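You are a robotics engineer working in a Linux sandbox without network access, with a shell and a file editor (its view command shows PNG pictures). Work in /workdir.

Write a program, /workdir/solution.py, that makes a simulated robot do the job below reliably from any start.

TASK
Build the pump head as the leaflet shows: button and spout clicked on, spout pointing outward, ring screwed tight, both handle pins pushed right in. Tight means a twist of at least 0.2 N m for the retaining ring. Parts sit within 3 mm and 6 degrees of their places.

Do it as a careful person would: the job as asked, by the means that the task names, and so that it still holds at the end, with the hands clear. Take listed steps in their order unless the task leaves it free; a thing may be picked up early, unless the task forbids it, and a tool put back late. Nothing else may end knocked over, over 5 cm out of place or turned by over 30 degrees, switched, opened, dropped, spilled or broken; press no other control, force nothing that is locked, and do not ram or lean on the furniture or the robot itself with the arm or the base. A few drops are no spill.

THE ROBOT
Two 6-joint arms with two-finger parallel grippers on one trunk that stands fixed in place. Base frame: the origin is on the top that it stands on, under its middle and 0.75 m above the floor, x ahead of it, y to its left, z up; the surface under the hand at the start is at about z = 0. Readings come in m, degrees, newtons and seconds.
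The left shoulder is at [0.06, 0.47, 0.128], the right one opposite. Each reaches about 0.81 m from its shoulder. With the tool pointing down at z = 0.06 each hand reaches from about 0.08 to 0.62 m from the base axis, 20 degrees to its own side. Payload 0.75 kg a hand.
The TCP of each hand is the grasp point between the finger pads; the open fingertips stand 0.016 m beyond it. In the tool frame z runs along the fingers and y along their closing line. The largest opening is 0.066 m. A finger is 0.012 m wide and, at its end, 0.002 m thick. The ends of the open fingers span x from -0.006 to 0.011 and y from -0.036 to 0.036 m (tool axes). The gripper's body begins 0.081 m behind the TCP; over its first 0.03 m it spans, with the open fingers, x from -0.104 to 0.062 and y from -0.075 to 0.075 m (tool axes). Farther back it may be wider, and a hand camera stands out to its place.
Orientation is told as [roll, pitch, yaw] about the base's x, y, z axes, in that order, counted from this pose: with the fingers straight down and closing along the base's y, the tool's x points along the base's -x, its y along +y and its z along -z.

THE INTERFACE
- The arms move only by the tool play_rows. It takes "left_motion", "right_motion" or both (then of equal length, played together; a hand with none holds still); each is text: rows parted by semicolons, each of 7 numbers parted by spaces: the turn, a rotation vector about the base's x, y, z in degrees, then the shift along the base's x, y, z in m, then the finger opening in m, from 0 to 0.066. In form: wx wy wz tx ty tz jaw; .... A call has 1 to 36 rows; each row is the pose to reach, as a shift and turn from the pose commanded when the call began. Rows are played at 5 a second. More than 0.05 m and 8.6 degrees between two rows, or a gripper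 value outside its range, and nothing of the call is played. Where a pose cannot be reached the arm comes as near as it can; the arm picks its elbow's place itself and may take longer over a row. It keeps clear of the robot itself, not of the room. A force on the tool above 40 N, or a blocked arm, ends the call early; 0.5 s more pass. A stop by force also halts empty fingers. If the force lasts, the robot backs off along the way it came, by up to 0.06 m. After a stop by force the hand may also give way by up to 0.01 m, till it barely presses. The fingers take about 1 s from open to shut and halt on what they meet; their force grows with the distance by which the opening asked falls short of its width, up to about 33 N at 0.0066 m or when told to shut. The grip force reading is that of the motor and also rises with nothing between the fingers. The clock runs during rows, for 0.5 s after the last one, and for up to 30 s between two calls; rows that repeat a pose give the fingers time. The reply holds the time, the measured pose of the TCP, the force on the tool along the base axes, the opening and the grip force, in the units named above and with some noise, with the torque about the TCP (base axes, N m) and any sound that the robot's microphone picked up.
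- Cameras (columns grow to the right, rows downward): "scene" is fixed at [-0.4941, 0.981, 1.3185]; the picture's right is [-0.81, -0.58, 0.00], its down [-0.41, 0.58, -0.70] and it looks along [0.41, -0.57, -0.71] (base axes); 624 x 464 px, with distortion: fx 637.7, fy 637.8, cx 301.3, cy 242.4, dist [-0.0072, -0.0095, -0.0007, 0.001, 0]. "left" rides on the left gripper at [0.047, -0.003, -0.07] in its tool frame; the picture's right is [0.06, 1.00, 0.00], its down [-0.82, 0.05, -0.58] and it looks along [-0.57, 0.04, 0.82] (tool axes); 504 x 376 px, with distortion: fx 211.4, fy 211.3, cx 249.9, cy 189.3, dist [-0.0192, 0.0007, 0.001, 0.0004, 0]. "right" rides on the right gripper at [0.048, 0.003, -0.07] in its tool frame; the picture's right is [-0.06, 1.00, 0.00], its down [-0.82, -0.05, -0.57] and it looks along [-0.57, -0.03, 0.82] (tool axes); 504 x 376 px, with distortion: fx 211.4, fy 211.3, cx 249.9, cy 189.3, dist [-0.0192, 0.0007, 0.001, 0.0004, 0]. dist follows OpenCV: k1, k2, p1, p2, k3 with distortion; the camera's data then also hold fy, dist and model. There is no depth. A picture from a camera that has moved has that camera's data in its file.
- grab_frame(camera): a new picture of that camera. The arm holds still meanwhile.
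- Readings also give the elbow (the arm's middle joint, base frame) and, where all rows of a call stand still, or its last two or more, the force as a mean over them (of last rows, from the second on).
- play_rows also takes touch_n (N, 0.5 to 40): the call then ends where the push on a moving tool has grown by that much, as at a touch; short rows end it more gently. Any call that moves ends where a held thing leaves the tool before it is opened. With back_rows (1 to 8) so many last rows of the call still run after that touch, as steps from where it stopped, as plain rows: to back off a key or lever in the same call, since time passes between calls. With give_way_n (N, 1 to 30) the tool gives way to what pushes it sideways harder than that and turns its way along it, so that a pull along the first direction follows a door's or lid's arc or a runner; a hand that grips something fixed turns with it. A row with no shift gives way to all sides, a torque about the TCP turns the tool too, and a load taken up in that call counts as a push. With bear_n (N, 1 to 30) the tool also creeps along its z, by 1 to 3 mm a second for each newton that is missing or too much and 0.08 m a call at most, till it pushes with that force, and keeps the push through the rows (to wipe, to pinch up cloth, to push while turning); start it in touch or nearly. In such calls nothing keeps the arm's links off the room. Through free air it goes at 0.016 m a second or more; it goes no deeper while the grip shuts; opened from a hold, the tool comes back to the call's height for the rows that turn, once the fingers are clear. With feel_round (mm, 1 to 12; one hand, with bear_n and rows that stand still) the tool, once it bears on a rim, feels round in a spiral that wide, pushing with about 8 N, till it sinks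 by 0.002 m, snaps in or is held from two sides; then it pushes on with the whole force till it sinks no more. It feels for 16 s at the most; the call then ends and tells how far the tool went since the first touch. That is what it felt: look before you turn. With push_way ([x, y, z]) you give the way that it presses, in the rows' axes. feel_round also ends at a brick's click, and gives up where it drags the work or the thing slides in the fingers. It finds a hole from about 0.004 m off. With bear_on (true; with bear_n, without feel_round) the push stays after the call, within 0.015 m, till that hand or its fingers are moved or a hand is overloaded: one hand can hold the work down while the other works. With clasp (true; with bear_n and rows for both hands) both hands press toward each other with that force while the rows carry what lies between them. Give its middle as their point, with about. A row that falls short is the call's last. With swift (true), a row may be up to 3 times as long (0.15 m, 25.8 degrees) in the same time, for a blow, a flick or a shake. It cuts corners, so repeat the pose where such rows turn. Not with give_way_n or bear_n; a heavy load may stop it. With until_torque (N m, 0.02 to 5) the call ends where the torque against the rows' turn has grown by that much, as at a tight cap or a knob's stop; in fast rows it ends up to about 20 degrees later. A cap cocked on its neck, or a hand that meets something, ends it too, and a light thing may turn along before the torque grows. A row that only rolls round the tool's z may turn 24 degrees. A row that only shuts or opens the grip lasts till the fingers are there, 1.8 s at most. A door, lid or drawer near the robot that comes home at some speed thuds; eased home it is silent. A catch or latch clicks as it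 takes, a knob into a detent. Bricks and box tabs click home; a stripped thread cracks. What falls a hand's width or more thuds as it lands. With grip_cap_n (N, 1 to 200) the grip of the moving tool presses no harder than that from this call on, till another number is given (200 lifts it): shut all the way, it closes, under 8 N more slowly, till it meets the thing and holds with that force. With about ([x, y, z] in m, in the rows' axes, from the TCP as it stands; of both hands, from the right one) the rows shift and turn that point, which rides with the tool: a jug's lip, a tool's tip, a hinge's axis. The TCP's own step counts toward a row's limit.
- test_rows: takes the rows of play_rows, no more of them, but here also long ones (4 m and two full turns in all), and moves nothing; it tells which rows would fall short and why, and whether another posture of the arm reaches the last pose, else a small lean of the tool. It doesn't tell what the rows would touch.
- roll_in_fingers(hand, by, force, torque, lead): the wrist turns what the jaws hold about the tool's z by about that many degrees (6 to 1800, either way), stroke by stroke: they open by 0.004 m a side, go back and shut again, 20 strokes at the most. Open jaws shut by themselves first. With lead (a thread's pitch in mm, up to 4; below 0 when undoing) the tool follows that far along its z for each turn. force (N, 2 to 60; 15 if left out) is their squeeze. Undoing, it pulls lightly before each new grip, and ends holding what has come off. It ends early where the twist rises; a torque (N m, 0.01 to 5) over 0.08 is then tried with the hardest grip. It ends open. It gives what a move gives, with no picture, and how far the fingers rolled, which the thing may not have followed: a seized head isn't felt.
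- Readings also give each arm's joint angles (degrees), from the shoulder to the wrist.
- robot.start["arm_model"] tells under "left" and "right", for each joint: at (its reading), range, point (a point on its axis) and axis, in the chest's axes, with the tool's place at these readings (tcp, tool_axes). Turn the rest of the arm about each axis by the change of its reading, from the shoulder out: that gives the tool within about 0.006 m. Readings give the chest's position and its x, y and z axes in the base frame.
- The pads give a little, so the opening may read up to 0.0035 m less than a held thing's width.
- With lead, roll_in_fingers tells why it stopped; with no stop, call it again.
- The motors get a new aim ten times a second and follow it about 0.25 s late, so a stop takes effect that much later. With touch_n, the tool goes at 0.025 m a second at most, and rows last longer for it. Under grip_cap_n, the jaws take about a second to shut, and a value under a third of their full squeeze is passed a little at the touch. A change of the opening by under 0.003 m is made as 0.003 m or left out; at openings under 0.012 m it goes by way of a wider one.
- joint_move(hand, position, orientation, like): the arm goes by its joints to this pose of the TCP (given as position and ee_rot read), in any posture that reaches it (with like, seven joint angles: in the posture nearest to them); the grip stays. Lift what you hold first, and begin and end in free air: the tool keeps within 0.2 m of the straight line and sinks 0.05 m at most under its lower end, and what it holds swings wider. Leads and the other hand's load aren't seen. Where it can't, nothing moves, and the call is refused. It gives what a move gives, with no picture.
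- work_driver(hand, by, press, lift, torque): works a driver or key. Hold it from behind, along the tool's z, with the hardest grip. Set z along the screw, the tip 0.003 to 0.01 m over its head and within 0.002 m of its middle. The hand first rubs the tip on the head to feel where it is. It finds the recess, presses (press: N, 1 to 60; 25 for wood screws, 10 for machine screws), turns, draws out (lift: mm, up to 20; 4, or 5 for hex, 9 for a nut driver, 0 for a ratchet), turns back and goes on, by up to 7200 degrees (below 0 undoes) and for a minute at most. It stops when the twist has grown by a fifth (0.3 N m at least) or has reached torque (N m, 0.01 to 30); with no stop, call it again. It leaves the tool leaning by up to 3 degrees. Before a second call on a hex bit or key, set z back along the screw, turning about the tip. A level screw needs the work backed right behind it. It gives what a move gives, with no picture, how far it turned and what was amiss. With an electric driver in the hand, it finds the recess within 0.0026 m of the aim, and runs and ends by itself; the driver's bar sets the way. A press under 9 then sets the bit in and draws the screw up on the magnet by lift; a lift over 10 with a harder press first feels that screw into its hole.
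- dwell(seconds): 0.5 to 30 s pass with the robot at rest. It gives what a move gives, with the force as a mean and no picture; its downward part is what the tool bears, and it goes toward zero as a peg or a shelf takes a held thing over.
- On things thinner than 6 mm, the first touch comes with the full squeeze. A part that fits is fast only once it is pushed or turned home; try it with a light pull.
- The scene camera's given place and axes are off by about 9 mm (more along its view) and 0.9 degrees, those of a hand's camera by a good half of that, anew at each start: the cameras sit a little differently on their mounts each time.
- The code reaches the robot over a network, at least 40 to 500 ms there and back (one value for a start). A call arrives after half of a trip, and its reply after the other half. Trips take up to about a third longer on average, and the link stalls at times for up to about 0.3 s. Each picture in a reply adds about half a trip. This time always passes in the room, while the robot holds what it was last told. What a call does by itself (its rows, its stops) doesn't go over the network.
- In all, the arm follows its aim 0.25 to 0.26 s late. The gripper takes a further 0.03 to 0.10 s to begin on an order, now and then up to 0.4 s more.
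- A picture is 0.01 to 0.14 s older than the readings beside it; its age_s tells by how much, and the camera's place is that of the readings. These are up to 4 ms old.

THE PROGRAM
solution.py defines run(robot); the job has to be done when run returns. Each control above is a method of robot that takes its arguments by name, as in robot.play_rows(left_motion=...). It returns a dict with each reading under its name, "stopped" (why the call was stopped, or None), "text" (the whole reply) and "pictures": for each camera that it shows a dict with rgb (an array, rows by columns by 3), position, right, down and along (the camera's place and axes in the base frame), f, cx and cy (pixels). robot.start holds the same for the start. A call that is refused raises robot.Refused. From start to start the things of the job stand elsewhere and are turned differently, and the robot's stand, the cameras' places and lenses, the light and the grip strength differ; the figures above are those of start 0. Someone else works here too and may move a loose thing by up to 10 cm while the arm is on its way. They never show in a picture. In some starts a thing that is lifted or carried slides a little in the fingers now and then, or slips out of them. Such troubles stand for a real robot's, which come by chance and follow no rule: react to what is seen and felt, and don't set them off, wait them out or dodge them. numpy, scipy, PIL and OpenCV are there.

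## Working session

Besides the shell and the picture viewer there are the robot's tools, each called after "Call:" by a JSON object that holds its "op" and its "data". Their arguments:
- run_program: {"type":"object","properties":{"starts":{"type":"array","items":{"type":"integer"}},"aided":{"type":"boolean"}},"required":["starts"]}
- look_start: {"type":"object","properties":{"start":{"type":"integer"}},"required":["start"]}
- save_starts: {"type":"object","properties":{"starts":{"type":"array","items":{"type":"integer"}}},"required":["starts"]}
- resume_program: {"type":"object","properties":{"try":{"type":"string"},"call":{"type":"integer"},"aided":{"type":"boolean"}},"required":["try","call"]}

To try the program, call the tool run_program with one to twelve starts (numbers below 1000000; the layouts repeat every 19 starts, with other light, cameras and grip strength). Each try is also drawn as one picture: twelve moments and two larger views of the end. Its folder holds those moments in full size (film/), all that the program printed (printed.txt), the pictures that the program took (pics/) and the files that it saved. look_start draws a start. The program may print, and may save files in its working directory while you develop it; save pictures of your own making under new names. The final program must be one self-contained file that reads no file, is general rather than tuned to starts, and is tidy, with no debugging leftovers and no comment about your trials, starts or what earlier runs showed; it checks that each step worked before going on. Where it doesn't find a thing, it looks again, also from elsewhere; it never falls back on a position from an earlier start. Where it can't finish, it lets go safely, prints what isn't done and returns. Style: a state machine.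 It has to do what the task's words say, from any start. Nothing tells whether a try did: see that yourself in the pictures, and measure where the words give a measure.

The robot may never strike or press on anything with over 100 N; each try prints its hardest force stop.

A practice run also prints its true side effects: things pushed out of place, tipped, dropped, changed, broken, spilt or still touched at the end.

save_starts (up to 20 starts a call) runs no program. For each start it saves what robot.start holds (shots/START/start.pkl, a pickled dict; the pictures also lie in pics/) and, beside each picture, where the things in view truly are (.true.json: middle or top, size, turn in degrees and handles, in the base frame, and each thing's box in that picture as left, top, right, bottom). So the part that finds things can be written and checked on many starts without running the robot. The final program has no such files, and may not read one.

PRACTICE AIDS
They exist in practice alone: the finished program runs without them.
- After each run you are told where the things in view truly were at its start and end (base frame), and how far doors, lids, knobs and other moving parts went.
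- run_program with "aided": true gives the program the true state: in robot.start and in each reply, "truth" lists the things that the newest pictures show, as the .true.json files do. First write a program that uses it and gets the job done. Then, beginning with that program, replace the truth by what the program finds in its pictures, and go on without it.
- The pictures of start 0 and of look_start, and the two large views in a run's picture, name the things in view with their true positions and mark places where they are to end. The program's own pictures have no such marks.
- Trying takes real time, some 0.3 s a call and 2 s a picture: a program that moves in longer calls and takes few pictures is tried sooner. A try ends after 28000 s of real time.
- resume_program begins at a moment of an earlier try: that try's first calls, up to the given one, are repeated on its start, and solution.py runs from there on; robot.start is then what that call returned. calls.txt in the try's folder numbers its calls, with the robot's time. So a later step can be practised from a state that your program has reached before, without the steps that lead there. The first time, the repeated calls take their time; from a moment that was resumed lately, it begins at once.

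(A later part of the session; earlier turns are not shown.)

```bash
cd /workdir; cat src/80_bench.py src/82_plans.py
```

```text
# ------------------------------------------------------------------------------------------ the bench

SURVEY = [(0, 220, 200, -120, 15), (15, 200, 240, -30, -10), (40, 280, 240, 0, -10), (70, 440, 240, -30, -10),
          (65, 420, 220, 50, 0), (40, 360, 220, -70, 10), (25, 250, 200, 100, 15)]
PARK = 5, 240, 240
SAFE_HEIGHT = 85                                             # above everything that may stand on the mat
SNUG = [0.8, 0.25, 1.2, 0.8, 0.8, 1.5]                       # how well a load's place in the fingers is known
SLIPPED = [3, 0.25, 3, 1, 10, 3]
MOST = 100                                                   # pixels; a longer outline tells no more than this
LARGE = ['tray', 'housing', 'handle', 'ring', 'button', 'bellows']
SMALL = ['valve', 'pin', 'pin', 'spout', 'spring']


def lookouts(tilts, distances):
    """Tool poses from which the hand's camera looks at the origin."""
    to_tool = DOWN @ turn(EY, 15) @ shift(-47, 0, 70)
    return np.array([turn(EZ, around) @ turn(EY, tilt) @ shift(z=away) @ turn(EZ, roll) @ to_tool
                     for around in range(0, 360, 20) for tilt in tilts for away in distances
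                     for roll in (0, 35, -35, 180, 145, -145)])


OVERLOOKS = lookouts((25, 40), (240, 280))


class LoadFit:
    """The load of a hand, as its own camera and maybe others show it."""

    def __init__(self, arm, own, views):
        self.arm, self.camera = arm, own.camera
        self.site = Node(self.tool() @ arm.held)
        self.sights = [Sight(view, arm.load.shape, self.site, inverse(arm.grip.site), most=MOST) for view in views]

    def tool(self):
        return self.camera.value @ inverse(self.arm.mount.value)

    def held(self):
        return inverse(self.tool()) @ self.site.value

    def tie(self, sigma):
        return Tie([self.site, self.camera], lambda: gap(self.held(), self.arm.taken) / (UNITS * sigma))

    def search(self, sights):
        """Tries the ways in which the load may have turned and slid between the pads."""
        tool = self.tool()
        poses = [tool @ nudge(self.arm.taken, np.r_[0, 0, 0, EY * a * DEG]) for a in range(-24, 25, 4)]
        slide(self.sights + [s for s in sights if s.node is not self.site], poses,
              grid((6, 1), (0, 1), (6, 1)) * MM @ tool[:3, :3].T)

    def take_over(self, slipped):
        arm = self.arm
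        arm.held = self.held()
        arm.taken = arm.held if slipped else arm.taken
        arm.load.value = arm.pose() @ arm.point()


class Bench:
    """The two arms and the things before them."""

    def __init__(self, robot):
        self.robot = robot
        self.arms = left, right = [Arm(robot, name) for name in SIDES]
        left.other, right.other = right, left
        self.things = [Thing(kind) for kind in LARGE + SMALL]
        self.pump, self.fitted = self.thing('housing'), {}   # the fitted parts, with their poses in the housing
        self.part = None                                     # the part whose turn it is
        self.ground, self.scenery = np.ones(PLAN.shape[:2], np.uint8), np.zeros((0, 3))

    def thing(self, kind):
        return next((t for t in self.things if t.kind == kind), None)

    def holder(self, thing):
        return next((arm for arm in self.arms if arm.load and arm.load is thing), None)

    def free_arms(self):
        return [arm for arm in self.arms if not arm.load]

    def standing(self):
        return [t for t in self.things if not t.lost and not self.holder(t)]

    def join(self, thing, M):
        """Counts a part as one with the housing from now on, at a pose in the housing's frame."""
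        self.things.remove(thing)
        self.fitted[thing] = M
        self.reshape()

    def single_out(self, thing):
        """Counts a fitted part as a thing of its own again."""
        thing.value = self.pump.value @ self.fitted.pop(thing)
        self.things.append(thing)
        self.reshape()

    def reshape(self):
        outer = [(t.shape, M) for t, M in self.fitted.items() if t.kind not in ('valve', 'spring')]
        self.pump.shape = SHAPES['housing'].joined(outer)

    def obstacles(self, near=None, but=None):
        """Dots on all that a hand has to keep clear of; dense only about one place, if one is given."""
        dots = np.vstack([t.dots() for t in self.standing() if t is not but] + [self.scenery[:0]])
        if near is None:
            return np.vstack([dots[::5], self.scenery])
        away = np.linalg.norm(dots[:, :2] - near[:2], axis=1)
        scenery = self.scenery[np.linalg.norm(self.scenery[:, :2] - near[:2], axis=1) < 0.3]
        return np.vstack([dots[away < 0.07], dots[(away >= 0.07) & (away < 0.3)][::8], scenery])

    # ---- looking

    def sweep(self, arm):
        """Views of an arm's half of the bench; the arm begins and ends parked."""
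        views = []
        for place in SURVEY:
            arm.swing(arm.joints(polar(arm.side, *place)))
            views.append(arm.look())
        arm.swing(arm.joints(polar(arm.side, *PARK)))
        return views

    def take_stock(self):
        """Looks the bench over with both hand cameras, finds how the arms are off and where the things lie."""
        views = []
        for arm in self.arms:
            arm.home(arm.joints(polar(arm.side, *PARK)))
        for arm in self.arms:
            own = [arm.view(self.robot.start['pictures'][arm.name], OPEN)] + self.sweep(arm)
            arm.find_mount(own)
            views += own
        line_up(views)
        for kinds, reaches in ((LARGE, (6, 4, 3)), (SMALL, (3, 2))):
            for thing in (t for t in self.things if t.kind in kinds):
                self.locate(thing, views)
                if thing.kind == 'tray':
                    self.ground = open_ground(views, self.standing())
            bundle(views, self.standing(), reaches)
        self.ground = open_ground(views, self.standing())
        self.scenery = scenery(self.ground)

    def locate(self, thing, views, within=np.inf, hints=()):
        """Looks for a lost thing in some views, within a distance of where it was."""
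        near = np.linalg.norm(PLAN - thing.centre()[:2], axis=2) < within
        found = find(thing, views, self.standing(), cv2.erode(self.ground, disc(0.01)) * near, hints)
        if found and found.score > 0.2:
            thing.value, thing.score, thing.lost = found.value, found.score, False

    def overlook(self, place, count):
        """Views of a place from above, from several sides, by the free hand that is best placed for it."""
        poses, views = pose(p=place * [1, 1, 0]) @ OVERLOOKS, []
        arm = min(self.free_arms(), key=lambda arm: np.percentile(arm.strain(poses).clip(0, 9), 20))
        self.park(arm.other)
        dots = np.vstack([self.obstacles(), arm.other.dots()])
        cameras, costs = (poses @ arm.mount.value)[:, :3, 3], arm.strain(poses)
        for _ in range(count):
            _, k = cheapest(costs, lambda k: 0 if clearance(poses[k], dots, OPEN, OPEN) > 15 else np.inf)
            if k is not None:
                self.travel(arm, poses[k], OPEN)
                views.append(arm.look())
                costs = costs + 4 * ramp(np.linalg.norm(cameras - cameras[k], axis=1), 0.2, 0)
        return views

    def fit(self, thing, views, reach=12, turns=(0, -6, 6, -12, 12)):
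        """Fits a thing to some views near where it was; raises Lost if it is not there."""
        for arm in self.arms:
            if arm.load and arm.load is not thing:
                arm.load.value = arm.pose() @ arm.point()
        before, sights = thing.value, sights_of(thing, views, [t for t in self.things if not t.lost])
        if sights and self.holder(thing):
            slide(sights, [before], grid(*[(min(reach, 6), 1)] * 3) * MM)
            adjust(sights, [tie(thing, thing.value.copy(), [3, 3, 3, 1.5, 1.5, 1.5])], (4, 2, 2))
        elif sights:
            upright = thing.kind in ROUND and abs(before[2, 2]) > 0.9
            slide(sights, [thing.spun(a) for a in turns[:1 if upright else None]],
                  grid((reach, 1), (reach, 1), (0, 1)) * MM)
            adjust(sights, [thing.resting()], (4, 2, 2))
        if not shown(thing, sights):
            thing.value = before
            raise Lost(thing)

    def fit_load(self, arm, view):
        """Finds how the load sits in the fingers, from the hand's own picture."""
        load = LoadFit(arm, view, [view])
        sights = load.sights + [Sight(view, t.shape, fixed(t), weight=0) for t in self.standing() if t is self.pump]
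        view.camera.free = False
        adjust(sights, [load.tie(SNUG)])
        load.take_over(improve(sights, [load.tie(SLIPPED)], lambda: load.search(sights), 0.1))

    # ---- moving

    def travel(self, arm, M, opening=None, floor=SAFE_HEIGHT):
        """Takes the hand to a pose; on a long way the fingers and the load keep above a height."""
        goal, load = arm.joints(M), arm.load_box()
        if goal is None:
            raise Trouble(f'the {arm.name} arm cannot reach there')
        dots = np.vstack([self.obstacles(), arm.other.dots()])
        widths = min(arm.opening, opening or OPEN), max(arm.opening, opening or 0)

        def room(q):
            return clearance(arm.tool(q), dots, *widths, load)

        needed = min(14, room(arm.q) - 1, room(goal) - 1)
        floor *= np.linalg.norm(gap(M, arm.pose())[:2]) > 0.04
        for height in (h for h in (0, 40, SAFE_HEIGHT, 105, 130, 160, 200, 240) if h >= floor):
            corners = [arm.raised(arm.pose(), height), arm.raised(M, height), goal]
            if all(q is not None for q in corners):
                path = joint_path([arm.q] + corners)
                if all(room(q) >= needed and room((q + r) / 2) >= needed for q, r in zip(path, [arm.q] + path)):
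                    return arm.swing(*corners, opening=opening)
        raise Trouble(f'the {arm.name} arm finds no clear way')

    def park(self, arm):
        """Takes an arm out of the other one's way."""
        M = polar(arm.side, *PARK) @ shift(z=100 if arm.load else 0)
        if distance(arm.pose(), M) > 40:
            self.travel(arm, M)


def shown(thing, sights):
    """Whether the pictures show a thing's edges and paints where it is thought to be."""
    paints = [np.zeros(1)]
    for sight, others in covering(sights) if sights else []:
        shape, M, view = sight.shape, sight.pose(), sight.view
        points = apply(M, shape.dots[shape.few])
        seen = view.shows(points, [shape.triangles(M)] + others)
        columns, rows = view.project(points[seen]).round().astype(int).T
        paints.append(view.paints()[rows, columns, shape.paint[shape.dot_face[shape.few[seen]]]] / 255)
    thing.score, thing.paint = mean_score(sights), np.concatenate(paints).mean()
    return thing.score > 0.22 and thing.paint > 0.35


def scenery(ground):
    """Dots on the robot's column and on a slope, as steep as the leaflet, that rises over all unknown ground."""
    depth = cv2.distanceTransform(1 - ground, cv2.DIST_L2, 3)[::5, ::5] * CELL
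    k = (depth > 0) & (depth < 0.15) & (PLAN[::5, ::5, 0] > -0.08)
    column = [circle(np.interp(z, (0.065, 0.12), (0.05, 0.02)), 16) + z * EZ for z in np.arange(0, 0.4, 0.015)]
    return np.vstack([np.c_[PLAN[::5, ::5][k], 0.02 + 1.5 * depth[k]], *column])
# ------------------------------------------------------------------------------------------- planning

Fit = collections.namedtuple('Fit', 'seats entry stages tolerance')
FITS = {   # a part's seats in the housing; how far out along its axis it enters and is fed to; how well it is aimed
    'valve': Fit([shift(z=14)], 12, [4], [0.6, 0.6, 1, 1.5, 1.5, 30]),
    'spring': Fit([shift(z=20)], 9, [3], [0.8, 0.8, 1, 1.5, 1.5, 30]),
    'bellows': Fit([shift(z=20)], 34, [28, 15, 1.5], [0.5, 0.5, 1, 0.7, 0.7, 30]),
    'button': Fit([shift(z=58)], 8, [2], [0.5, 0.5, 1, 1, 1, 30]),
    'ring': Fit([shift(z=52)], 10, [0.5], [0.5, 0.5, 1, 0.6, 0.6, 30]),
    'spout': Fit([shift(64.2, 0, 18.9)], 11, [6], [0.4, 0.4, 1, 1, 1, 1]),
    'handle': Fit([shift(-4, 0, 27.7)], 16.5, [13, 5, 0.5], [1, 0.4, 1, 0.6, 0.6, 0.5]),
    'pin': Fit([shift(0, s * 30, 35.3) @ turn(EX, -s * 90) for s in (1, -1)], 24, [20, 13, 7], [0.4, 0.4, 1, 1, 1, 30]),
}
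APPROACH = shift(12, 0, -50)                                 # from a grip to the pose at which its thing is looked at
MIDDLE = np.array([0.27, 0, 0])                              # where both hands work with ease
STANCES = np.array([pose(p=MIDDLE + spot) @ turn(EZ, yaw)
                    for spot in grid((0.17, 0.02), (0.21, 0.02), (0, 1)) for yaw in range(0, 360, 30)])
MEETINGS = np.array([pose(p=MIDDLE + spot + EZ * z) @ turn(EZ, yaw) @ turn(EX, roll) @ turn(EY, pitch)
                     for spot in grid((0.1, 0.1), (0.1, 0.1), (0, 1)) for z in (0.09, 0.14, 0.2, 0.3)
                     for yaw, roll, pitch in grid((40, 20), (15, 15), (20, 20))])
LOOKOUTS = lookouts((30, 42, 54, 66), (140, 165, 200, 245, 300))
PIN_HEAD = shift(z=35)

Route = collections.namedtuple('Route', 'cost arm grip tool first meeting')        # first: the other hand's grip, if any
Option = collections.namedtuple('Option', 'cost arm grip tool above seat route')   # poses in the housing's frame


def effort(arm, M):
    """The cost of one or many tool poses: the arm's strain and the tool's lean."""
    lean = np.arccos(np.clip(-M[..., 2, 2], -1, 1)) / DEG
    return arm.strain(M) + np.where(lean < 56, (lean / 25) ** 2, np.inf)


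def price(option, stances):
    """The cost of an option with the pump at one or many poses."""
    return option.cost + effort(option.arm, stances @ option.tool) + 0.3 * option.arm.strain(stances @ option.above)


class Planner(Bench):
    """Chooses hands, grips and places."""

    def takings(self, thing, families):
        """For each free arm and each family of grips, the easiest way to take a thing where it lies."""
        dots = self.obstacles(thing.centre(), thing)
        for arm, family in itertools.product(self.free_arms(), families):
            tools = thing.value @ np.array([grip.tool for grip in family])
            cost, k = cheapest(effort(arm, tools) + 0.3 * arm.strain(tools @ APPROACH),
                               lambda k: cramped(tools[k], dots, family[k], family[k].wide))
            if k is not None:
                yield Route(cost, arm, family[k], family[k].tool, None, None)

    def holds(self, thing, families):
        """The ways to have a thing in a hand with a grip of some families, the easiest first."""
        arm = self.holder(thing)
        if arm:
            return [Route(0, arm, arm.grip, inverse(arm.point()), None, None) for f in families if arm.grip in f]
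        return sorted(self.takings(thing, families), key=first)

    def passing(self, giving, grips):
        """The easiest way for the other hand to take a part over with one of some grips, or None."""
        giver, taker, dots = giving.arm, giving.arm.other, self.obstacles()
        fingers, best = apply(giving.tool, hand_dots(round(giving.grip.width + 6))), None
        for grip in grips:
            a, b = giving.tool[:3, 2], grip.tool[:3, 2]
            room = min(clearance(grip.tool @ back, fingers, grip.width, grip.wide, mat=-1000)
                       for back in (np.eye(4), APPROACH)) if angle(a, b) > 70 else 0
            least = 4 + giving.cost + 3 * ramp(room, 8, 2) + (angle(b, -EZ) / 25) ** 2
            if room > 2 and (best is None or least < best.cost - 1):
                across = unit(b - a) * giver.side
                up = unit(np.cross(across, np.cross(0.01 * giving.tool[:3, 0] - a - b, across)))
                X = MEETINGS @ inverse(pose(np.c_[np.cross(across, up), across, up], grip.site[:3, 3]))
                hands = (giver, X @ giving.tool), (taker, X @ grip.tool), (taker, X @ grip.tool @ APPROACH)
                over_pump = ramp(np.linalg.norm(X[:, :2, 3] - self.pump.value[:2, 3], axis=1), 0.13, 0.06)
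                cost, k = cheapest(sum(arm.strain(M) for arm, M in hands) + 6 * X[:, 2, 3] + over_pump, lambda k: max(
                    0 if clearance(M[k], dots, 0, OPEN) > 25 else np.inf for _, M in hands))
                if k is not None and (best is None or least + cost < best.cost):
                    best = Route(least + cost, taker, grip, grip.tool, giving.grip, X[k])
        return best

    def free_seats(self, kind):
        return [seat for seat in FITS[kind].seats
                if all(t.kind != kind or distance(M, seat) > 30 for t, M in self.fitted.items())]

    def fittings(self, thing):
        """The options for bringing a part to a free seat: at once, or else by way of the other hand."""
        options = self.seatings(thing, self.holds(thing, FITTING[thing.kind]))
        if all(option.cost + (angle(option.tool[:3, 2], -EZ) / 25) ** 2 > 3 for option in options):
            givings = self.holds(thing, SHIFTING[thing.kind] + FITTING[thing.kind])
            for family in FITTING[thing.kind]:
                routes = filter(None, (self.passing(giving, family) for giving in givings))
                options += self.seatings(thing, sorted(itertools.islice(routes, 4), key=first)[:2])
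        return options

    def seatings(self, thing, routes):
        fit, options, spins = FITS[thing.kind], [], SPINS if thing.kind in ROUND else [0]
        for route, seat, spin in itertools.product(routes, self.free_seats(thing.kind), spins):
            seat = seat @ turn(EZ, spin)
            tool, outside = seat @ shift(z=fit.stages[-1]) @ route.tool, seat @ shift(z=fit.entry + 9)
            if tool[2, 2] < -0.55:
                cost = route.cost / 2 + cramped(tool, self.pump.shape.dots, route.grip, route.grip.width + 4)
                above = shift(z=SAFE_HEIGHT + 6 - outside[2, 3] / MM) @ outside @ route.tool
                options.append(Option(cost, route.arm, route.grip, tool, above, seat, route))
        return [option for option in options if option.cost < np.inf]

    def pokings(self, arm, seat):
        """The options for pushing on the head of a pin with an edge of the shut fingers."""
        head, options = seat @ PIN_HEAD, []
        for swing, lean, (spin, x) in itertools.product(range(-30, 31, 15), (30, 40, 50), ((0, 7.9), (180, -1.9))):
            edge = shift(x, 0, TIP_Z)
            tool = (pose(p=head[:3, 3]) @ turn(EZ, heading(head[:3, 2]) + swing) @ turn(EY, lean) @ turn(EZ, spin)
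                    @ DOWN @ inverse(edge))
            above = pose(p=0.03 * head[:3, 2] + 0.05 * EZ) @ tool
            options.append(Option((swing / 30) ** 2 + (50 - lean) / 30, arm, Grip(edge, 0, 0), tool, above, seat, None))
        return options

    def easiest(self, options):
        """The cost of the best of some options with the pump where it stands, and that option."""
        def hindrance(k):
            option = options[k]
            M = self.pump.value @ option.tool
            tight = 0.5 * cramped(M, self.obstacles(M[:3, 3], self.pump), option.grip, option.grip.width + 4)
            return tight + (0.5 * max(0, self.lookout_for(option)[0] - 1.6) if option.route and tight < np.inf else 0)

        cost, k = cheapest(np.array([price(option, self.pump.value) for option in options]), hindrance)
        return cost, None if k is None else options[k]

    def crowding(self, stances):
        """The cost of places for the pump that are out of the way or near other things."""
        dots, spots = self.obstacles(but=self.pump), stances[:, :2, 3]
        room = 118 if any(t.kind == 'ring' for t in self.fitted) else 90
        gaps = [cKDTree(dots[dots[:, 2] > low * MM, :2]).query(spots)[0] / MM - radius
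                for low, radius in ((0, 60), (8.5, 80), (24, room), (120, 135))]
        return np.sum(((spots - MIDDLE[:2]) / 0.13) ** 2, 1) + 2 * ramp(np.min(gaps, 0), 12, -25), np.min(gaps[:2], 0)

    def pump_move(self, teams):
        """A better place for the pump, if moving it is worth while: arm, grip and goal; else None.

        Each team lists roles that have to be filled at once, and each role lists its options."""
        stances = np.vstack([[self.pump.value], STANCES])
        costs, gaps = self.crowding(stances)
        stances, costs = (x[np.r_[True, gaps[1:] > 5]] for x in (stances, costs))
        staying = costs[0] + 2 * min(sum(self.easiest(role)[0] for role in team) for team in teams)
        costs = costs + 2 * np.min([sum(functools.reduce(np.minimum, (price(o, stances) for o in role), np.inf + costs)
                                        for role in team) for team in teams], 0)
        families = FITTING['pump' if any(t.kind == 'ring' for t in self.fitted) else 'housing']
        routes, best = list(self.takings(self.pump, singly(families))), (staying - 2.5, None)
        for route in routes:
            total = costs + 0.25 * (route.cost + effort(route.arm, stances @ route.tool))
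            total += 2 * np.linalg.norm(stances[:, :3, 3] - self.pump.value[:3, 3], axis=1)
            best = min(best, (total.min(), (route.arm, route.grip, stances[total.argmin()])), key=first)
        return best[1]

    def lookout_for(self, option):
        """The cost of the pose from which the other hand best sees a part about to enter its seat, and that pose."""
        part, watcher, around = self.part.shape, option.arm.other, self.pump.dots()
        goal = self.pump.value @ option.seat @ shift(z=FITS[self.part.kind].entry + 2.5)
        M, target = goal @ option.route.tool, apply(goal, part.centre * [0, 0, 0.5])
        around = around[np.linalg.norm(around - target, axis=1) < 0.02 + part.radius]
        marks = np.vstack([apply(goal, part.dots[part.few]), around[np.linspace(0, len(around) - 1, 140).astype(int)]])
        covers = np.vstack([hand(round(option.grip.width)).triangles(M), part.triangles(goal),
                            self.pump.shape.triangles(self.pump.value)])
        worker = [apply(N, hand_dots(OPEN)) for N in (M, self.pump.value @ option.tool, self.pump.value @ option.above)]
        dots = np.vstack([self.obstacles(target), *worker])
        poses = pose(p=target) @ LOOKOUTS
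        cameras = (poses @ watcher.mount.value)[:, :3, 3]

        def unseen(k):
            if clearance(poses[k], dots, OPEN, OPEN) < 12:
                return np.inf
            seen = (~hidden(marks - cameras[k], covers - cameras[k])).reshape(2, -1).mean(1)
            return -0.7 * np.log(np.clip(seen / 0.35, 0.01, 1)).sum()

        blur = np.linalg.norm(cameras - target, axis=1) / (0.4 + abs(unit(cameras - target) @ M[:3, 1]))
        cost, k = cheapest(0.3 * watcher.strain(poses) + np.log(blur / 0.1), unseen)
        return cost, None if k is None else poses[k]

    def free_spot(self, arm):
        """A pose in which to lay the load on the bare mat, tilted as it is held, where it is easy to take again."""
        M, shape, dots = arm.pose() @ arm.point(), arm.load.shape, self.obstacles()
        M[:3, 3] -= apply(M, shape.centre) * [1, 1, 0] + apply(M, shape.corners)[:, 2].min() * EZ
        steps = grid((0.15, 0.03), (0.21, 0.03), (0, 1))
        spots = MIDDLE + 0.15 * arm.side * EY + steps
        free = cKDTree(dots[:, :2]).query(spots[:, :2])[0] - shape.radius
        costs = np.sum((steps / 0.12) ** 2, 1) + 10 * ramp(free, 0.05, 0) + arm.strain(np.array([pose(DOWN[:3, :3], p) for p in spots]))
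        goals = np.array([pose(p=spot) @ turn(EZ, yaw) @ M for spot in spots for yaw in range(0, 360, 30)])
        tools = goals @ inverse(arm.point())
        _, k = cheapest(np.repeat(costs, 12) + arm.strain(tools), lambda k: cramped(tools[k], dots, arm.grip, OPEN, -100))
        if k is None:
            raise Trouble(f'there is no free spot for the {arm.load.kind}')
        return goals[k]
```

```bash
cd /workdir; cat src/85_hands.py src/88_fitting.py src/90_job.py
```

```text
# ------------------------------------------------------------------------------- taking and setting down

class Hands(Planner):
    """Takes, passes and sets down things."""

    def take(self, arm, thing, grip):
        """Looks at a thing from close by and closes the fingers on it, on the bench or in the other hand."""
        giver, views = self.holder(thing), []
        if not giver:
            self.park(arm.other)
        for back, reach in ((APPROACH, 25), (shift(z=-22), 4)):
            M = thing.value @ grip.tool @ back
            arm.line(M) if views else self.travel(arm, M, grip.wide)
            views.append(arm.look())
            self.fit(thing, views, reach)
            if thing.kind in ROUND:                          # no picture tells how it is turned about its axis
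                thing.value = thing.value @ turn(EZ, gap(inverse(thing.value) @ M, grip.tool)[5] / DEG)
        M, tray = thing.value @ grip.tool, self.thing('tray')
        if not giver and not tray.lost and cv2.dilate(footprint(tray), disc(0.02))[cells(M[:3, 3])]:
            self.fit(tray, views, 4, [0])
        if clearance(M, self.obstacles(M[:3, 3], thing), grip.width, grip.wide, mat=-5) < -2:
            raise Trouble(f'there is no room for this grip on the {thing.kind}')
        arm.way_out = M @ shift(z=-35)
        arm.settle(M @ shift(z=-14), [1.2, 1, 3, 2, 2, 3], tries=3)
        arm.line(M, speed=5)
        arm.settle(M, [1, 1, 0.8, 2, 2, 3], tries=4)
        self.grasp(arm, thing, grip)
        miss = gap(inverse(arm.pose()) @ thing.value @ grip.site, grip.held)
        arm.load, arm.grip, arm.way_out = thing, grip, None
        arm.taken = arm.held = nudge(grip.held, miss * [1, 0, 1, 0, 1, 0])
        if giver:
            self.let_go(giver, 6)
        else:
            arm.line(shift(z=9 if thing is self.pump else 22) @ arm.pose(), speed=6)
        self.fit_load(arm, arm.look())

    def grasp(self, arm, thing, grip):
        """Shuts the fingers and checks that they meet the thing's width."""
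        arm.fingers(0)
        if abs(arm.opening + 1.3 - grip.width) > 3:
            raise Trouble(f'the fingers closed to {arm.opening:.1f} mm on the {thing.kind}')

    def let_go(self, arm, wider=8):
        """Opens the fingers and draws them back."""
        if arm.load:
            arm.drop()
        arm.way_out = arm.pose() @ shift(z=-30)
        arm.fingers(arm.opening + 1.5 + wider)
        arm.leave()

    def set_down(self, arm, goal):
        """Stands the load on the mat."""
        self.travel(arm, shift(z=9) @ goal @ inverse(arm.point()), floor=0 if arm.load is self.pump else 40)
        self.fit_load(arm, arm.look())
        arm.line(shift(z=-1.5) @ goal @ inverse(arm.point()), speed=4)
        self.let_go(arm)

    def hand_over(self, thing, route):
        """Passes a part to the other hand, which takes it with another grip."""
        giver = route.arm.other
        self.park(route.arm)
        self.travel(giver, route.meeting @ inverse(giver.point()))
        self.fit_load(giver, giver.look())
        self.take(route.arm, thing, route.grip)
# ------------------------------------------------------------------------------------- fitting the parts

PUSHES = 10, 16, 22                                          # N, tried in turn on a part that clicks
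PINCHES = 8, 14, 20, 26
SCREW_PUSH = 18                                              # N; it keeps the housing from turning on the mat
TIGHT = 0.33                                                 # N m as read, with the wrist's own friction


class Fitter(Hands):
    """While one hand fits a part, the other looks on from the side."""

    def tool_at(self, arm, seat, out=0):
        """The tool's pose when the load is some millimetres out of a seat."""
        return self.pump.value @ seat @ shift(z=out) @ inverse(arm.point())

    def off(self, thing, seat):
        """How far a thing is from a seat, in mm and degrees along the seat's axes."""
        return gap(inverse(self.pump.value @ seat) @ thing.value, np.eye(4)) / UNITS

    def post(self, option):
        """Posts the other hand to watch the load go to its seat."""
        arm, own = option.arm, option.arm.look()
        if sights_of(self.pump, [own], []):
            self.fit(self.pump, [own], 25)
        _, M = self.lookout_for(option)
        if M is None:
            raise Trouble(f'the {arm.other.name} hand finds no place to look on')
        self.travel(arm.other, M, OPEN)
        self.lookout = None
        self.watch(arm)

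    def watch(self, arm, drift=0.5):
        """Finds the load and the pump in the pictures of both hands at once, as the working arm's joints have them.

        The arm's reckoning may have drifted by some millimetres since the last time."""
        own, far = arm.look(), arm.other.look(self.lookout)
        pump, reckoned, load = self.pump, own.camera.value, LoadFit(arm, own, [own, far])
        mouth = apply(self.option.seat, FITS[self.part.kind].entry * MM * EZ)

        def nearness(points, contour):
            return 1 + 5 * ramp(np.linalg.norm(points - mouth, axis=1) / MM, 25, 8)

        fixture = [Sight(view, pump.shape, pump, choose=nearness, most=2 * MOST) for view in (far, own)]
        sights = fixture + load.sights
        if self.lookout:
            ties = [tie(pump, pump.value, [3, 3, 0.1, 0.05, 0.05, 2])]
        else:
            before, drift = pump.value, 6
            self.fit(pump, [far], 25, turns=range(-6, 7, 2))
            far.camera.value = pose(p=before[:3, 3] - pump.value[:3, 3]) @ far.camera.value
            pump.value = pose(pump.value[:3, :3], before[:3, 3])
            ties = [pump.resting(), tie(far.camera, far.camera.value, [5, 5, 5, 0.7, 0.7, 0.7])]
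            slide([load.sights[1], fixture[1]], [load.site.value], grid(*[(9, 1)] * 3) * MM, [own.camera])
        ties.append(tie(own.camera, reckoned, np.repeat([drift, 0.1 + drift / 10], 3)))
        adjust(sights, ties + [load.tie(SNUG)])
        improve(sights, ties + [load.tie(SNUG)], lambda: slide(
            sights, [pump.spun(a) for a in range(-6, 7, 2)], grid((8, 1), (8, 1), (0, 1)) * MM), 0.03, fixture)
        slipped = improve(sights, ties + [load.tie(SLIPPED)], lambda: load.search(sights), 0.07, load.sights)
        if mean_score(fixture) < 0.22:
            raise Lost(pump)
        load.take_over(slipped)
        for node in (pump, far.camera, own.camera):
            node.value = reckoned @ inverse(own.camera.value) @ node.value
        self.lookout = fixed(far.camera)
        self.scores = [s.score for s in sights]
        return own, far

    def offer(self, arm, seat, tolerance):
        """Holds the load at a pose in the housing's frame, till the pictures agree."""
        for _ in range(4):
            arm.settle(self.pump.value @ seat, tolerance, arm.point())
            self.watch(arm)
            if (abs(self.off(arm.load, seat)) < 1.3 * np.array(tolerance)).all():
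                return

    def feed(self, arm, seat, stages):
        """Feeds the load toward its seat, stage by stage; returns whether it went all the way."""
        for out in stages:
            arm.line(self.tool_at(arm, seat, out), speed=2.5)
            self.watch(arm)
            if self.off(arm.load, seat)[2] > out + 2.4:
                return False
        return True

    def press_home(self, arm, seat, clicks):
        """Pushes the load harder and harder till it clicks; returns whether it did."""
        arm.line(self.tool_at(arm, seat), speed=2)
        for force in PUSHES:
            if arm.clicks == clicks:
                arm.play(arm.pushing(-force * EZ, arm.point()))
        arm.play(arm.easing())
        return arm.clicks > clicks

    def measure(self, thing, seat, views):
        """How far a released part is from its seat; raises Lost if it is not near there."""
        self.fit(self.pump, views, 5, turns=(0, -3, 3))
        goal = self.pump.value @ seat
        sights = sights_of(thing, views, [self.pump])
        if sights:
            slide(sights, [goal], (grid((1, 1), (1, 1), (7, 1)) + 5 * EZ) * MM @ goal[:3, :3].T)
            adjust(sights, [tie(thing, inverse(self.pump.value) @ thing.value, [1.5, 1.5, 1.5, 3, 3, 3], fixed(self.pump))])
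        if not shown(thing, sights):
            raise Lost(thing)
        return self.off(thing, seat)

    def screw_stroke(self):
        """Takes the ring from above and turns it as far as the wrist goes, pressing down; returns whether it is tight."""
        grips = [Grip(shift(z=60), 59.8, 6, spin, pad=0) for spin in range(0, 360, 5)]

        def cost(option):
            arm, grip = option
            M = self.pump.value @ grip.tool
            return arm.strain(M) + np.nan_to_num(abs(arm.side * arm.readings(M)[0][5] / DEG - 160)) / 5

        arm, grip = min(itertools.product(self.arms, grips), key=cost)
        self.park(arm.other)
        M = self.pump.value @ grip.tool
        self.travel(arm, M @ shift(z=-26), OPEN)
        self.fit(self.pump, [arm.look()], 12, range(-60, 61, 6))
        M = pose(M[:3, :3], apply(self.pump.value, grip.tool[:3, 3]))
        arm.way_out = M @ shift(z=-30)
        arm.settle(M @ shift(z=-14), [1, 1, 3, 1, 1, 10], tries=3)
        arm.line(M, speed=5)
        arm.settle(M, [0.6, 0.6, 1, 0.5, 0.5, 10])
        self.grasp(arm, self.pump, grip)
        arm.play(arm.pushing(-SCREW_PUSH * EZ, np.eye(4)))
        twists = [0, 0]
        while arm.side * arm.aim[5] > -135 * DEG and min(twists[-2:]) < TIGHT:
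            arm.play([arm.aim - np.r_[np.zeros(5), arm.side * a * DEG] for a in (6, 12, 18, 24, 30, 30)])
            twists.append(arm.torque[2])
        arm.play(arm.easing())
        self.let_go(arm)
        self.twists = twists
        return min(twists[-2:]) >= TIGHT

    def pinch_teams(self):
        seats = FITS['pin'].seats
        return [[self.pokings(arm, seat) for arm, seat in zip(self.arms, order)] for order in (seats, seats[::-1])]

    def pinch_pins(self):
        """Pushes both pins in at once with the fingertips of both hands, so that each hand backs the other."""
        pokes = min(([self.easiest(role) for role in team] for team in self.pinch_teams()),
                    key=lambda team: sum(map(first, team)))
        if any(poke is None for _, poke in pokes):
            raise Trouble('the pins cannot be reached from both sides')
        pokes = [poke for _, poke in pokes]

        def tool(poke, out):
            pin = min(self.fitted.values(), key=lambda M: distance(M, poke.seat) + 99 * abs(M[2, 2]))
            return self.pump.value @ pose(p=poke.seat[:3, 2] * (distance(pin, poke.seat) + out) * MM) @ poke.tool

        self.park(self.arms[1])
        for poke in pokes:
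            self.travel(poke.arm, tool(poke, 20) @ shift(z=-15), 40)
            self.fit(self.pump, [poke.arm.look()], 20 if poke is pokes[0] else 6, (0, -3, 3))
            poke.arm.way_out, poke.arm.touch = poke.arm.pose(), tool(poke, -0.5)
            poke.arm.line(tool(poke, 7), 0)
            poke.arm.settle(tool(poke, 3), [1, 1, 1, 3, 3, 3])
        for arm in self.arms:
            arm.line(arm.touch, speed=2)
        left, right = self.arms
        clicks = left.clicks
        for force in PINCHES:
            if left.clicks < clicks + 2:
                aims = [p.arm.pushing(-force * (self.pump.value @ p.seat)[:3, 2], p.grip.site) for p in pokes]
                left.play(aims[0], others=aims[1])
                self.pinched = force, left.clicks - clicks, left.force, right.force
        left.play(left.easing(), others=right.easing())
        for arm in self.arms:
            arm.leave()
            arm.fingers(40)
# -------------------------------------------------------------------------------------- the state machine

STEPS = ['valve', 'spring', 'bellows', 'button', 'ring', 'screw', 'spout', 'handle', 'pin', 'pin', 'pinch']
WORDS = {'screw': 'the ring is not tight', 'pinch': 'the pins are not pushed right in'}
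MOST_TROUBLES = 8                                            # for one step


class Job(Fitter):
    """Each state does one thing, checks it and returns the next state. Any trouble leads to the state recover."""

    def __init__(self, robot):
        super().__init__(robot)
        self.steps, self.troubles = list(STEPS), 0
        self.option = self.lookout = None

    def advance(self, state):
        try:
            return state()
        except (Trouble, self.robot.Refused) as trouble:
            print(f'{state.__name__}: {trouble}')
            self.troubles += 1
            return self.recover if self.troubles <= MOST_TROUBLES else self.finish

    def done(self):
        self.steps, self.troubles = self.steps[1:], 0
        return self.choose

    def survey(self):
        self.take_stock()
        return self.choose

    def choose(self):
        """Decides from the facts what comes next."""
        if not self.steps:
            return self.finish
        self.part = self.thing(self.steps[0])
        if self.pump.lost or self.part and self.part.lost:
            return self.search
        return self.screw if self.steps[0] == 'screw' else self.arrange

    def search(self):
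        """Looks for a thing that is not where it was: first near there, then all over the bench."""
        thing = self.pump if self.pump.lost else self.part
        hints = [self.pump.value @ seat for seat in self.free_seats(thing.kind)] if thing is self.part else []
        thing.searches += 1
        if thing.searches % 3:
            self.locate(thing, self.overlook(thing.centre(), 3), 0.18, hints)
        if thing.lost:
            for arm in self.arms:
                self.park(arm)
            self.locate(thing, [view for arm in self.free_arms() for view in self.sweep(arm)], hints=hints)
        if thing.lost:
            raise Trouble(f'the {thing.kind} is nowhere to be seen')
        return self.choose

    def arrange(self):
        """Moves or turns the pump if the next step is hard to do where it stands."""
        move = self.pump_move([[self.fittings(self.part)]] if self.part else self.pinch_teams())
        if move:
            arm, grip, goal = move
            self.take(arm, self.pump, grip)
            self.set_down(arm, goal)
            self.fit(self.pump, [arm.look()])
        return self.fetch if self.part else self.pinch

    def fetch(self):
        """Gets the next part into a hand that can fit it."""
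        _, self.option = self.easiest(self.fittings(self.part))
        if not self.option:
            return self.relay
        route = self.option.route
        if not self.holder(self.part):
            self.take(route.arm.other if route.first else route.arm, self.part, route.first or route.grip)
            return self.fetch
        if route.first:
            self.hand_over(self.part, route)
            return self.fetch
        return self.insert

    def relay(self):
        """Lays a part that cannot be fitted from where it is in an easier place."""
        self.troubles += 1
        holds = self.holds(self.part, SHIFTING[self.part.kind] + FITTING[self.part.kind])
        if not holds or self.troubles > MOST_TROUBLES:
            self.part.lost = not self.holder(self.part)
            raise Trouble(f'no grip brings the {self.part.kind} to its place')
        arm = holds[0].arm
        if not arm.load:
            self.take(arm, self.part, holds[0].grip)
        self.set_down(arm, self.free_spot(arm))
        self.fit(self.part, [arm.look()])
        return self.choose

    def insert(self):
        """Brings the part over the pump, aims it under the other hand's eye and feeds it to its seat."""
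        arm, seat, kind = self.option.arm, self.option.seat, self.part.kind
        fit = FITS[kind]
        self.park(arm.other)
        self.travel(arm, self.pump.value @ self.option.above)
        self.post(self.option)
        arm.line(self.tool_at(arm, seat, fit.entry + 8), speed=8)
        arm.way_out, clicks = arm.pose(), arm.clicks
        self.watch(arm)
        for _ in range(5):
            arm.line(self.tool_at(arm, seat, fit.entry + 3), speed=4)
            self.offer(arm, seat @ shift(z=fit.entry + 2.5), fit.tolerance)
            if self.feed(arm, seat, fit.stages) or arm.clicks > clicks:
                break
        else:
            raise Trouble(f'the {kind} does not go in')
        if kind in ('button', 'spout') and not self.press_home(arm, seat, clicks):
            raise Trouble(f'the {kind} does not click')
        if kind == 'handle':
            arm.line(self.tool_at(arm, shift(x=6.5) @ seat, 0.3), speed=3)
        self.let_go(arm)
        return self.check

    def check(self):
        """Looks whether the released part sits in its seat."""
        arm, part = self.option.arm, self.part
        seat = shift(x=4 * (part.kind == 'handle')) @ self.option.seat
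        out = FITS['pin'].stages[-1] * (part.kind == 'pin')
        off = self.measure(part, seat @ shift(z=out), [arm.look(), arm.other.look(self.lookout)])
        self.offs = off
        if abs(off[:3]).max() > 3 + out / 2 or np.hypot(*off[3:5]) > 6:
            raise Trouble(f'the {part.kind} is not in its seat')
        self.join(part, seat @ shift(z=out + off[2]) if out else seat)
        return self.done()

    def screw(self):
        """Turns the ring by one stroke, then looks how far the housing has turned with it."""
        tight = self.screw_stroke()
        if not tight:
            self.strokes = getattr(self, 'strokes', 0) + 1
            if self.strokes > 5:
                raise Trouble('the ring does not get tight')
        else:
            self.fitted[next(t for t in self.fitted if t.kind == 'ring')] = shift(z=49)
            self.reshape()
            self.done()
        self.fit(self.pump, self.overlook(self.pump.centre(), 2), 10, range(0, 360, 6))
        return self.choose

    def pinch(self):
        """Pushes the pins home and looks how deep each of them is."""
        self.pinch_pins()
        views, outs = [arm.look() for arm in self.arms], []
        for seat in FITS['pin'].seats:
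            pin = min((t for t in self.fitted if t.kind == 'pin'), key=lambda t: distance(self.fitted[t], seat))
            self.single_out(pin)
            outs.append(self.measure(pin, seat, views)[2])
            self.join(pin, seat @ shift(z=max(outs[-1], 0)))
        self.offs = outs
        if max(outs) > 1.5:
            raise Trouble('a pin still stands out')
        return self.done()

    def recover(self):
        """Takes the hands out of tight places and makes sure of their aims."""
        for arm in self.arms:
            if arm.way_out is not None:
                arm.play(arm.easing())
                if not arm.load:
                    arm.fingers(max(arm.asked, arm.opening + 8))
                arm.leave()
            arm.home(arm.q)
        for arm in self.arms:
            if arm.load and (arm.load is self.pump or arm.load.lost):
                self.set_down(arm, self.free_spot(arm))
        return self.choose

    def finish(self):
        """Sets down what is held, takes the hands clear and tells what is not done."""
        for arm in self.arms:
            try:
                if arm.load:
                    self.set_down(arm, self.free_spot(arm))
                self.park(arm)
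            except (Trouble, self.robot.Refused) as trouble:
                print(f'finish: {trouble}')
        undone = [WORDS.get(step, f'the {step} is not fitted') for step in self.steps]
        print('Not done: ' + '; '.join(undone) if undone else 'The pump head is built.')


def run(robot):
    job = Job(robot)
    state = job.survey
    while state:
        state = job.advance(state)
```

```bash
cd /workdir; cat dev/runner.py dev/rp.py dev/w1.py dev/c.py dev/ed.py dev/mm.py build.py; cat dev/spy.py
```

```text
"Dev only: runs the state machine with a checkpoint before each state and a log in log.txt."
from exp import *
import traceback
def tr(robot,name):
    return ' '.join('(%d %d %d y%d t%d)'%(*np.round(np.array(c)/MM),y,t) for c,y,t,_ in true(robot,name))
def instrument(job,log):
    def wrap(name,after):
        f=getattr(Job,name)
        def g(self,*a,**k):
            try: r=f(self,*a,**k)
            except Trouble as e: log('   ',name,'!!',e,after(self,a,None)); raise
            log('   ',name,after(self,a,r)); return r
        setattr(Job,name,g)
    def pic(b,views,name):
        if PICS[0]: snap(b,views,'p%04d_%s'%(b.robot.n,name),2)
    def fitlog(b,a,r):
        t=a[0]
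        if t.lost: snap(b,a[1],'lost%04d_%s'%(b.robot.n,t.kind),2)
        return '%s sc %.2f paint %.2f at %s yaw %d true %s'%(t.kind,t.score,getattr(t,'paint',0),(t.centre()/MM).round(),heading(t.value[:3,0]),tr(b.robot,NAME.get(t.kind,t.kind)))
    wrap('fit',fitlog)
    def watchlog(b,a,r):
        if r: pic(b,r,'watch')
        return '%s sc %s F %s true %s | %s'%(b.off(a[0].load,b.option.seat) if a[0].load else '',np.array(getattr(b,'scores',[])),a[0].force,tr(b.robot,NAME[b.part.kind]),tr(b.robot,'housing'))
    wrap('watch',watchlog)
    wrap('fit_load',lambda b,a,r:'%s w %.1f'%(gap(a[0].held,a[0].grip.held)/UNITS,a[0].opening)) if PICS[0]>1 else 0
    wrap('take',lambda b,a,r:'%s %s w %.1f z %s held %s'%(a[0].name,a[1].kind,a[0].opening,a[0].pose()[:3,2],gap(a[0].held,a[2].held)/UNITS if a[0].load else ''))
    def mlog(b,a,r):
        snap(b,a[2],'m%04d_%s'%(b.robot.n,a[0].kind),2); return '%s off %s sc %.2f paint %.2f true %s | %s'%(a[0].kind,r,a[0].score,getattr(a[0],'paint',0),tr(b.robot,NAME[a[0].kind]),tr(b.robot,'housing'))
    wrap('measure',mlog)
    wrap('locate',lambda b,a,r:'%s lost %s sc %.2f at %s z %s true %s'%(a[0].kind,a[0].lost,a[0].score,(a[0].centre()/MM).round(),a[0].value[:3,2],tr(b.robot,NAME.get(a[0].kind,a[0].kind))))
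    wrap('press_home',lambda b,a,r:'%s F %s'%(r,a[0].force))
    wrap('screw_stroke',lambda b,a,r:'%s %s'%(r,np.array(getattr(b,'twists',[]))))
    wrap('pinch_pins',lambda b,a,r:'%s'%(getattr(b,'pinched',''),))
PICS=[0]
def go(robot,run=None,tag=None,until=None,pics=0,before=None):
    robot=Spy(robot); f=open('log.txt','w'); PICS[0]=pics
    def log(*a): print(*a,file=f,flush=True)
    job=restore(robot,f'{run}_start{here()}',tag) if run else Job(robot); instrument(job,log)
    state=getattr(job,tag.split('_',1)[1]) if run else job.survey
    if before: state=before(job) or state
    real=sys.stdout
    class Tee:
        def write(s,x): real.write(x); f.write(x); f.flush()
        def flush(s): pass
    sys.stdout=Tee()
    try:
        while state:
            name=state.__name__; log('==',robot.n,'t',robot.last.get('clock'),name,job.steps[:1])
            if name!='choose': save(job,f'{robot.n}_{name}')
            if until and until(job,name): break
            state=job.advance(state)
    except Exception: log(traceback.format_exc()); print(traceback.format_exc()[-400:])
    sys.stdout=real
"Dev only: offline replay of recorded pictures against a checkpointed job."
from exp import *
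import functools
@functools.lru_cache(2)
def allcalls(run): return {n:(name,k,r) for n,name,k,r in calls(run)}
def marks(run): return [(int(l.split()[1]),l.split()[0]) for l in open(f'/workdir/runs/{run}/marks.txt')]
class Fake:
    class Refused(Exception): pass
    def __init__(s): s.pics={}; s.truth=None; s.n=0
    def grab_frame(s,camera): return s.pics[camera]
def state(run,tag):
    "job, and an iterator that plays the state's calls and yields at each picture"
    fake=Fake(); job=restore(fake,run,tag); C=allcalls(run); n0=fake.n
    n1=min([n for n,_ in marks(run) if n>n0]+[max(C)])
    def play():
        for n in range(n0+1,n1+1):
            name,k,r=C[n]; fake.n=n
            if r.get('truth'): fake.truth=r['truth']
            if name=='grab_frame': fake.pics[k['camera']]=r; yield n,next(a for a in job.arms if a.name==k['camera'])
            elif 'left_position' in r:
                for a in job.arms: a.read(r)
    return job,play()
def tags(run,what): return [t for n,t in marks(run) if t.split('_',1)[1] in what]
"Dev only: replays the watches of recorded inserts and compares with the truth."
from rp import *
from multiprocessing import Pool
def errors(job,arm):
    k=job.part.kind; T=true(job.robot,NAME[k]); H=true(job.robot,'housing')
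    if not T or not H: return None
    P=job.pump.value; h=apply(P,SHAPES['housing'].centre); est=arm.load.centre()-h
    t=min(T,key=lambda t:np.linalg.norm(np.array(t[0])-H[0][0]-est))
    Rt=turn(EZ,H[0][1]-90)[:3,:3]
    e=(P[:3,:3].T@est-Rt.T@(np.array(t[0])-H[0][0]))/MM
    return e,angle(arm.load.value[:3,2],P[:3,2]),t[2],(heading(P[:3,0])-H[0][1]+90+180)%360-180
def one(a):
    run,t=a; job,it=state(run,t); arm=job.option.arm; out=[]; last=None; count=0
    if not arm.load: return out
    if RESET: arm.taken=arm.held=nudge(arm.grip.held,gap(arm.taken,arm.grip.held)*[1,0,1,0,0,0]*(abs(gap(arm.taken,arm.grip.held)[4])<1.5*DEG))
    for t_ in job.fitted:
        if t_.kind=='ring' and job.part.kind!='ring': job.fitted[t_]=shift(z=46.5); job.reshape()
    job.lookout=None
    for n,a in it:
        try:
            if last is None:
                own=arm.look()
                if sights_of(job.pump,[own],[]): job.fit(job.pump,[own],25)
            elif a is arm.other and last==(n-1,arm):
                GAIN.clear(); t0=time.time(); vs=job.watch(arm,1.5 if count==1 else 0.5); count+=1; e=errors(job,arm)
                out.append((run[-7:],n,job.part.kind,job.off(arm.load,job.option.seat)[2],e,np.array(job.scores),np.array(GAIN[-2:]),gap(arm.held,arm.grip.held)/UNITS,time.time()-t0))
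                if n in PIC: snap(job,vs,f'/workdir/v/w{n}')
                if count>=MAXN: break
        except Trouble as e: out.append((run,n,str(e))); break
        last=n,a
    return out
RESET=True; MAXN=int(os.environ.get('N',5)); PIC=[int(x) for x in os.environ.get('PIC','').split()]
if __name__=='__main__':
    kinds=[a for a in sys.argv[1:] if a in NAME] or list(NAME); runs=[a for a in sys.argv[1:] if '_start' in a]
    jobs=[(r,t) for r in runs for t in tags(r,['insert']) if restore(None,r,t).part.kind in kinds]
    with Pool(2) as p:
        for out in p.imap(one,jobs):
            for o in out:
                if len(o)==3: print(*o)
                elif o[4] is None: print(*o[:3])
                else: print('%s %d %-7s out %5.1f err %s tilt %4.1f/%d yaw %4.1f sc %s gain %s held %s'%(*o[:4],o[4][0].round(1),*o[4][1:],(o[5]*100).astype(int),(o[6]*100).astype(int),o[7][[0,2,4]].round(1)))
import sys; sys.path.insert(0,'/workdir/dev')
from exp import *
run=sys.argv[1]; a,b=int(sys.argv[2]),int(sys.argv[3])
for n,name,k,r in calls(run):
    if a<=n<=b and name!='grab_frame':
        h=[s for s in ('left','right') if s+'_motion' in k or k.get('hand')==s]
        for s in h: print(n,name,s,len(k.get(s+'_motion','').split(';')),'t',r['clock'],(np.array(r[s+'_position'])*1000).round(1),'w %.1f'%(r[s+'_gripper_width']*1000),'F',r[s+'_contact_force'],'T',r[s+'_torque'],r['stopped'] or '',[l for l in sounds(r) if 'heard' in l or 'short' in l])
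    elif a<=n<=b and len(sys.argv)>4: print(n,[(t['name'],(np.array(t['centre'])*1000).round(1).tolist(),t['yaw'],t['tilt']) for t in r['truth'] if any(x in t['name'] for x in sys.argv[4:])])
def sub(f,*pairs):
    f='/workdir/src/'+f; s=open(f).read()
    for a,b in pairs:
        assert a in s,(f,a); s=s.replace(a,b)
    open(f,'w').write(s)
def cut(f,a,b,new):
    "replaces from a up to (not including) b"
    f='/workdir/src/'+f; s=open(f).read(); i=s.index(a); j=s.index(b,i) if b else len(s); open(f,'w').write(s[:i]+new+s[j:])
"montage: mm.py out cols [crop x0,y0,x1,y1|-] scale files..."
import sys; from mont import *
out,cols,crop,z=sys.argv[1],int(sys.argv[2]),sys.argv[3],float(sys.argv[4]); ims=[]
for f in sys.argv[5:]:
    im=cv2.imread(f)
    if crop!='-':
        x0,y0,x1,y1=[float(x) for x in crop.split(',')]; H,W=im.shape[:2]; im=im[int(y0*H):int(y1*H),int(x0*W):int(x1*W)]
    ims.append(cv2.resize(im,None,fx=z,fy=z,interpolation=cv2.INTER_AREA if z<1 else cv2.INTER_CUBIC))
cv2.imwrite(f'/workdir/v/{out}.png',montage(ims,cols,[f.split('runs/')[-1] for f in sys.argv[5:]]))
import glob,sys
def text(upto='99'): return '\n\n\n'.join(open(f).read().strip('\n') for f in sorted(glob.glob('/workdir/src/*.py')) if f.split('/')[-1][:2]<=upto)+'\n'
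if __name__=='__main__':
    open('/workdir/dev/core.py','w').write(text())
    if 'final' in sys.argv: open('/workdir/solution.py','w').write(text())
"Dev only: wraps the robot, logging all calls."
import pickle,time,numpy as np
np.set_printoptions(precision=2,suppress=True,linewidth=200)
class Spy:
    def __init__(s,robot,n=0): s.robot=robot; s.start=robot.start; s.Refused=robot.Refused; s.n=n; s.log=open('calls.pkl','wb'); s.truth=robot.start.get('truth'); s.last=robot.start
    def __getattr__(s,name):
        def call(**k):
            s.n+=1; r=getattr(s.robot,name)(**k)
            if r.get('truth'): s.truth=r['truth']
            s.last=r; pickle.dump((s.n,name,k,r),s.log); s.log.flush(); return r
        return call
def calls(run):
    f=open(f'/workdir/runs/{run}/calls.pkl','rb')
    while True:
        try: yield pickle.load(f)
        except EOFError: return
```

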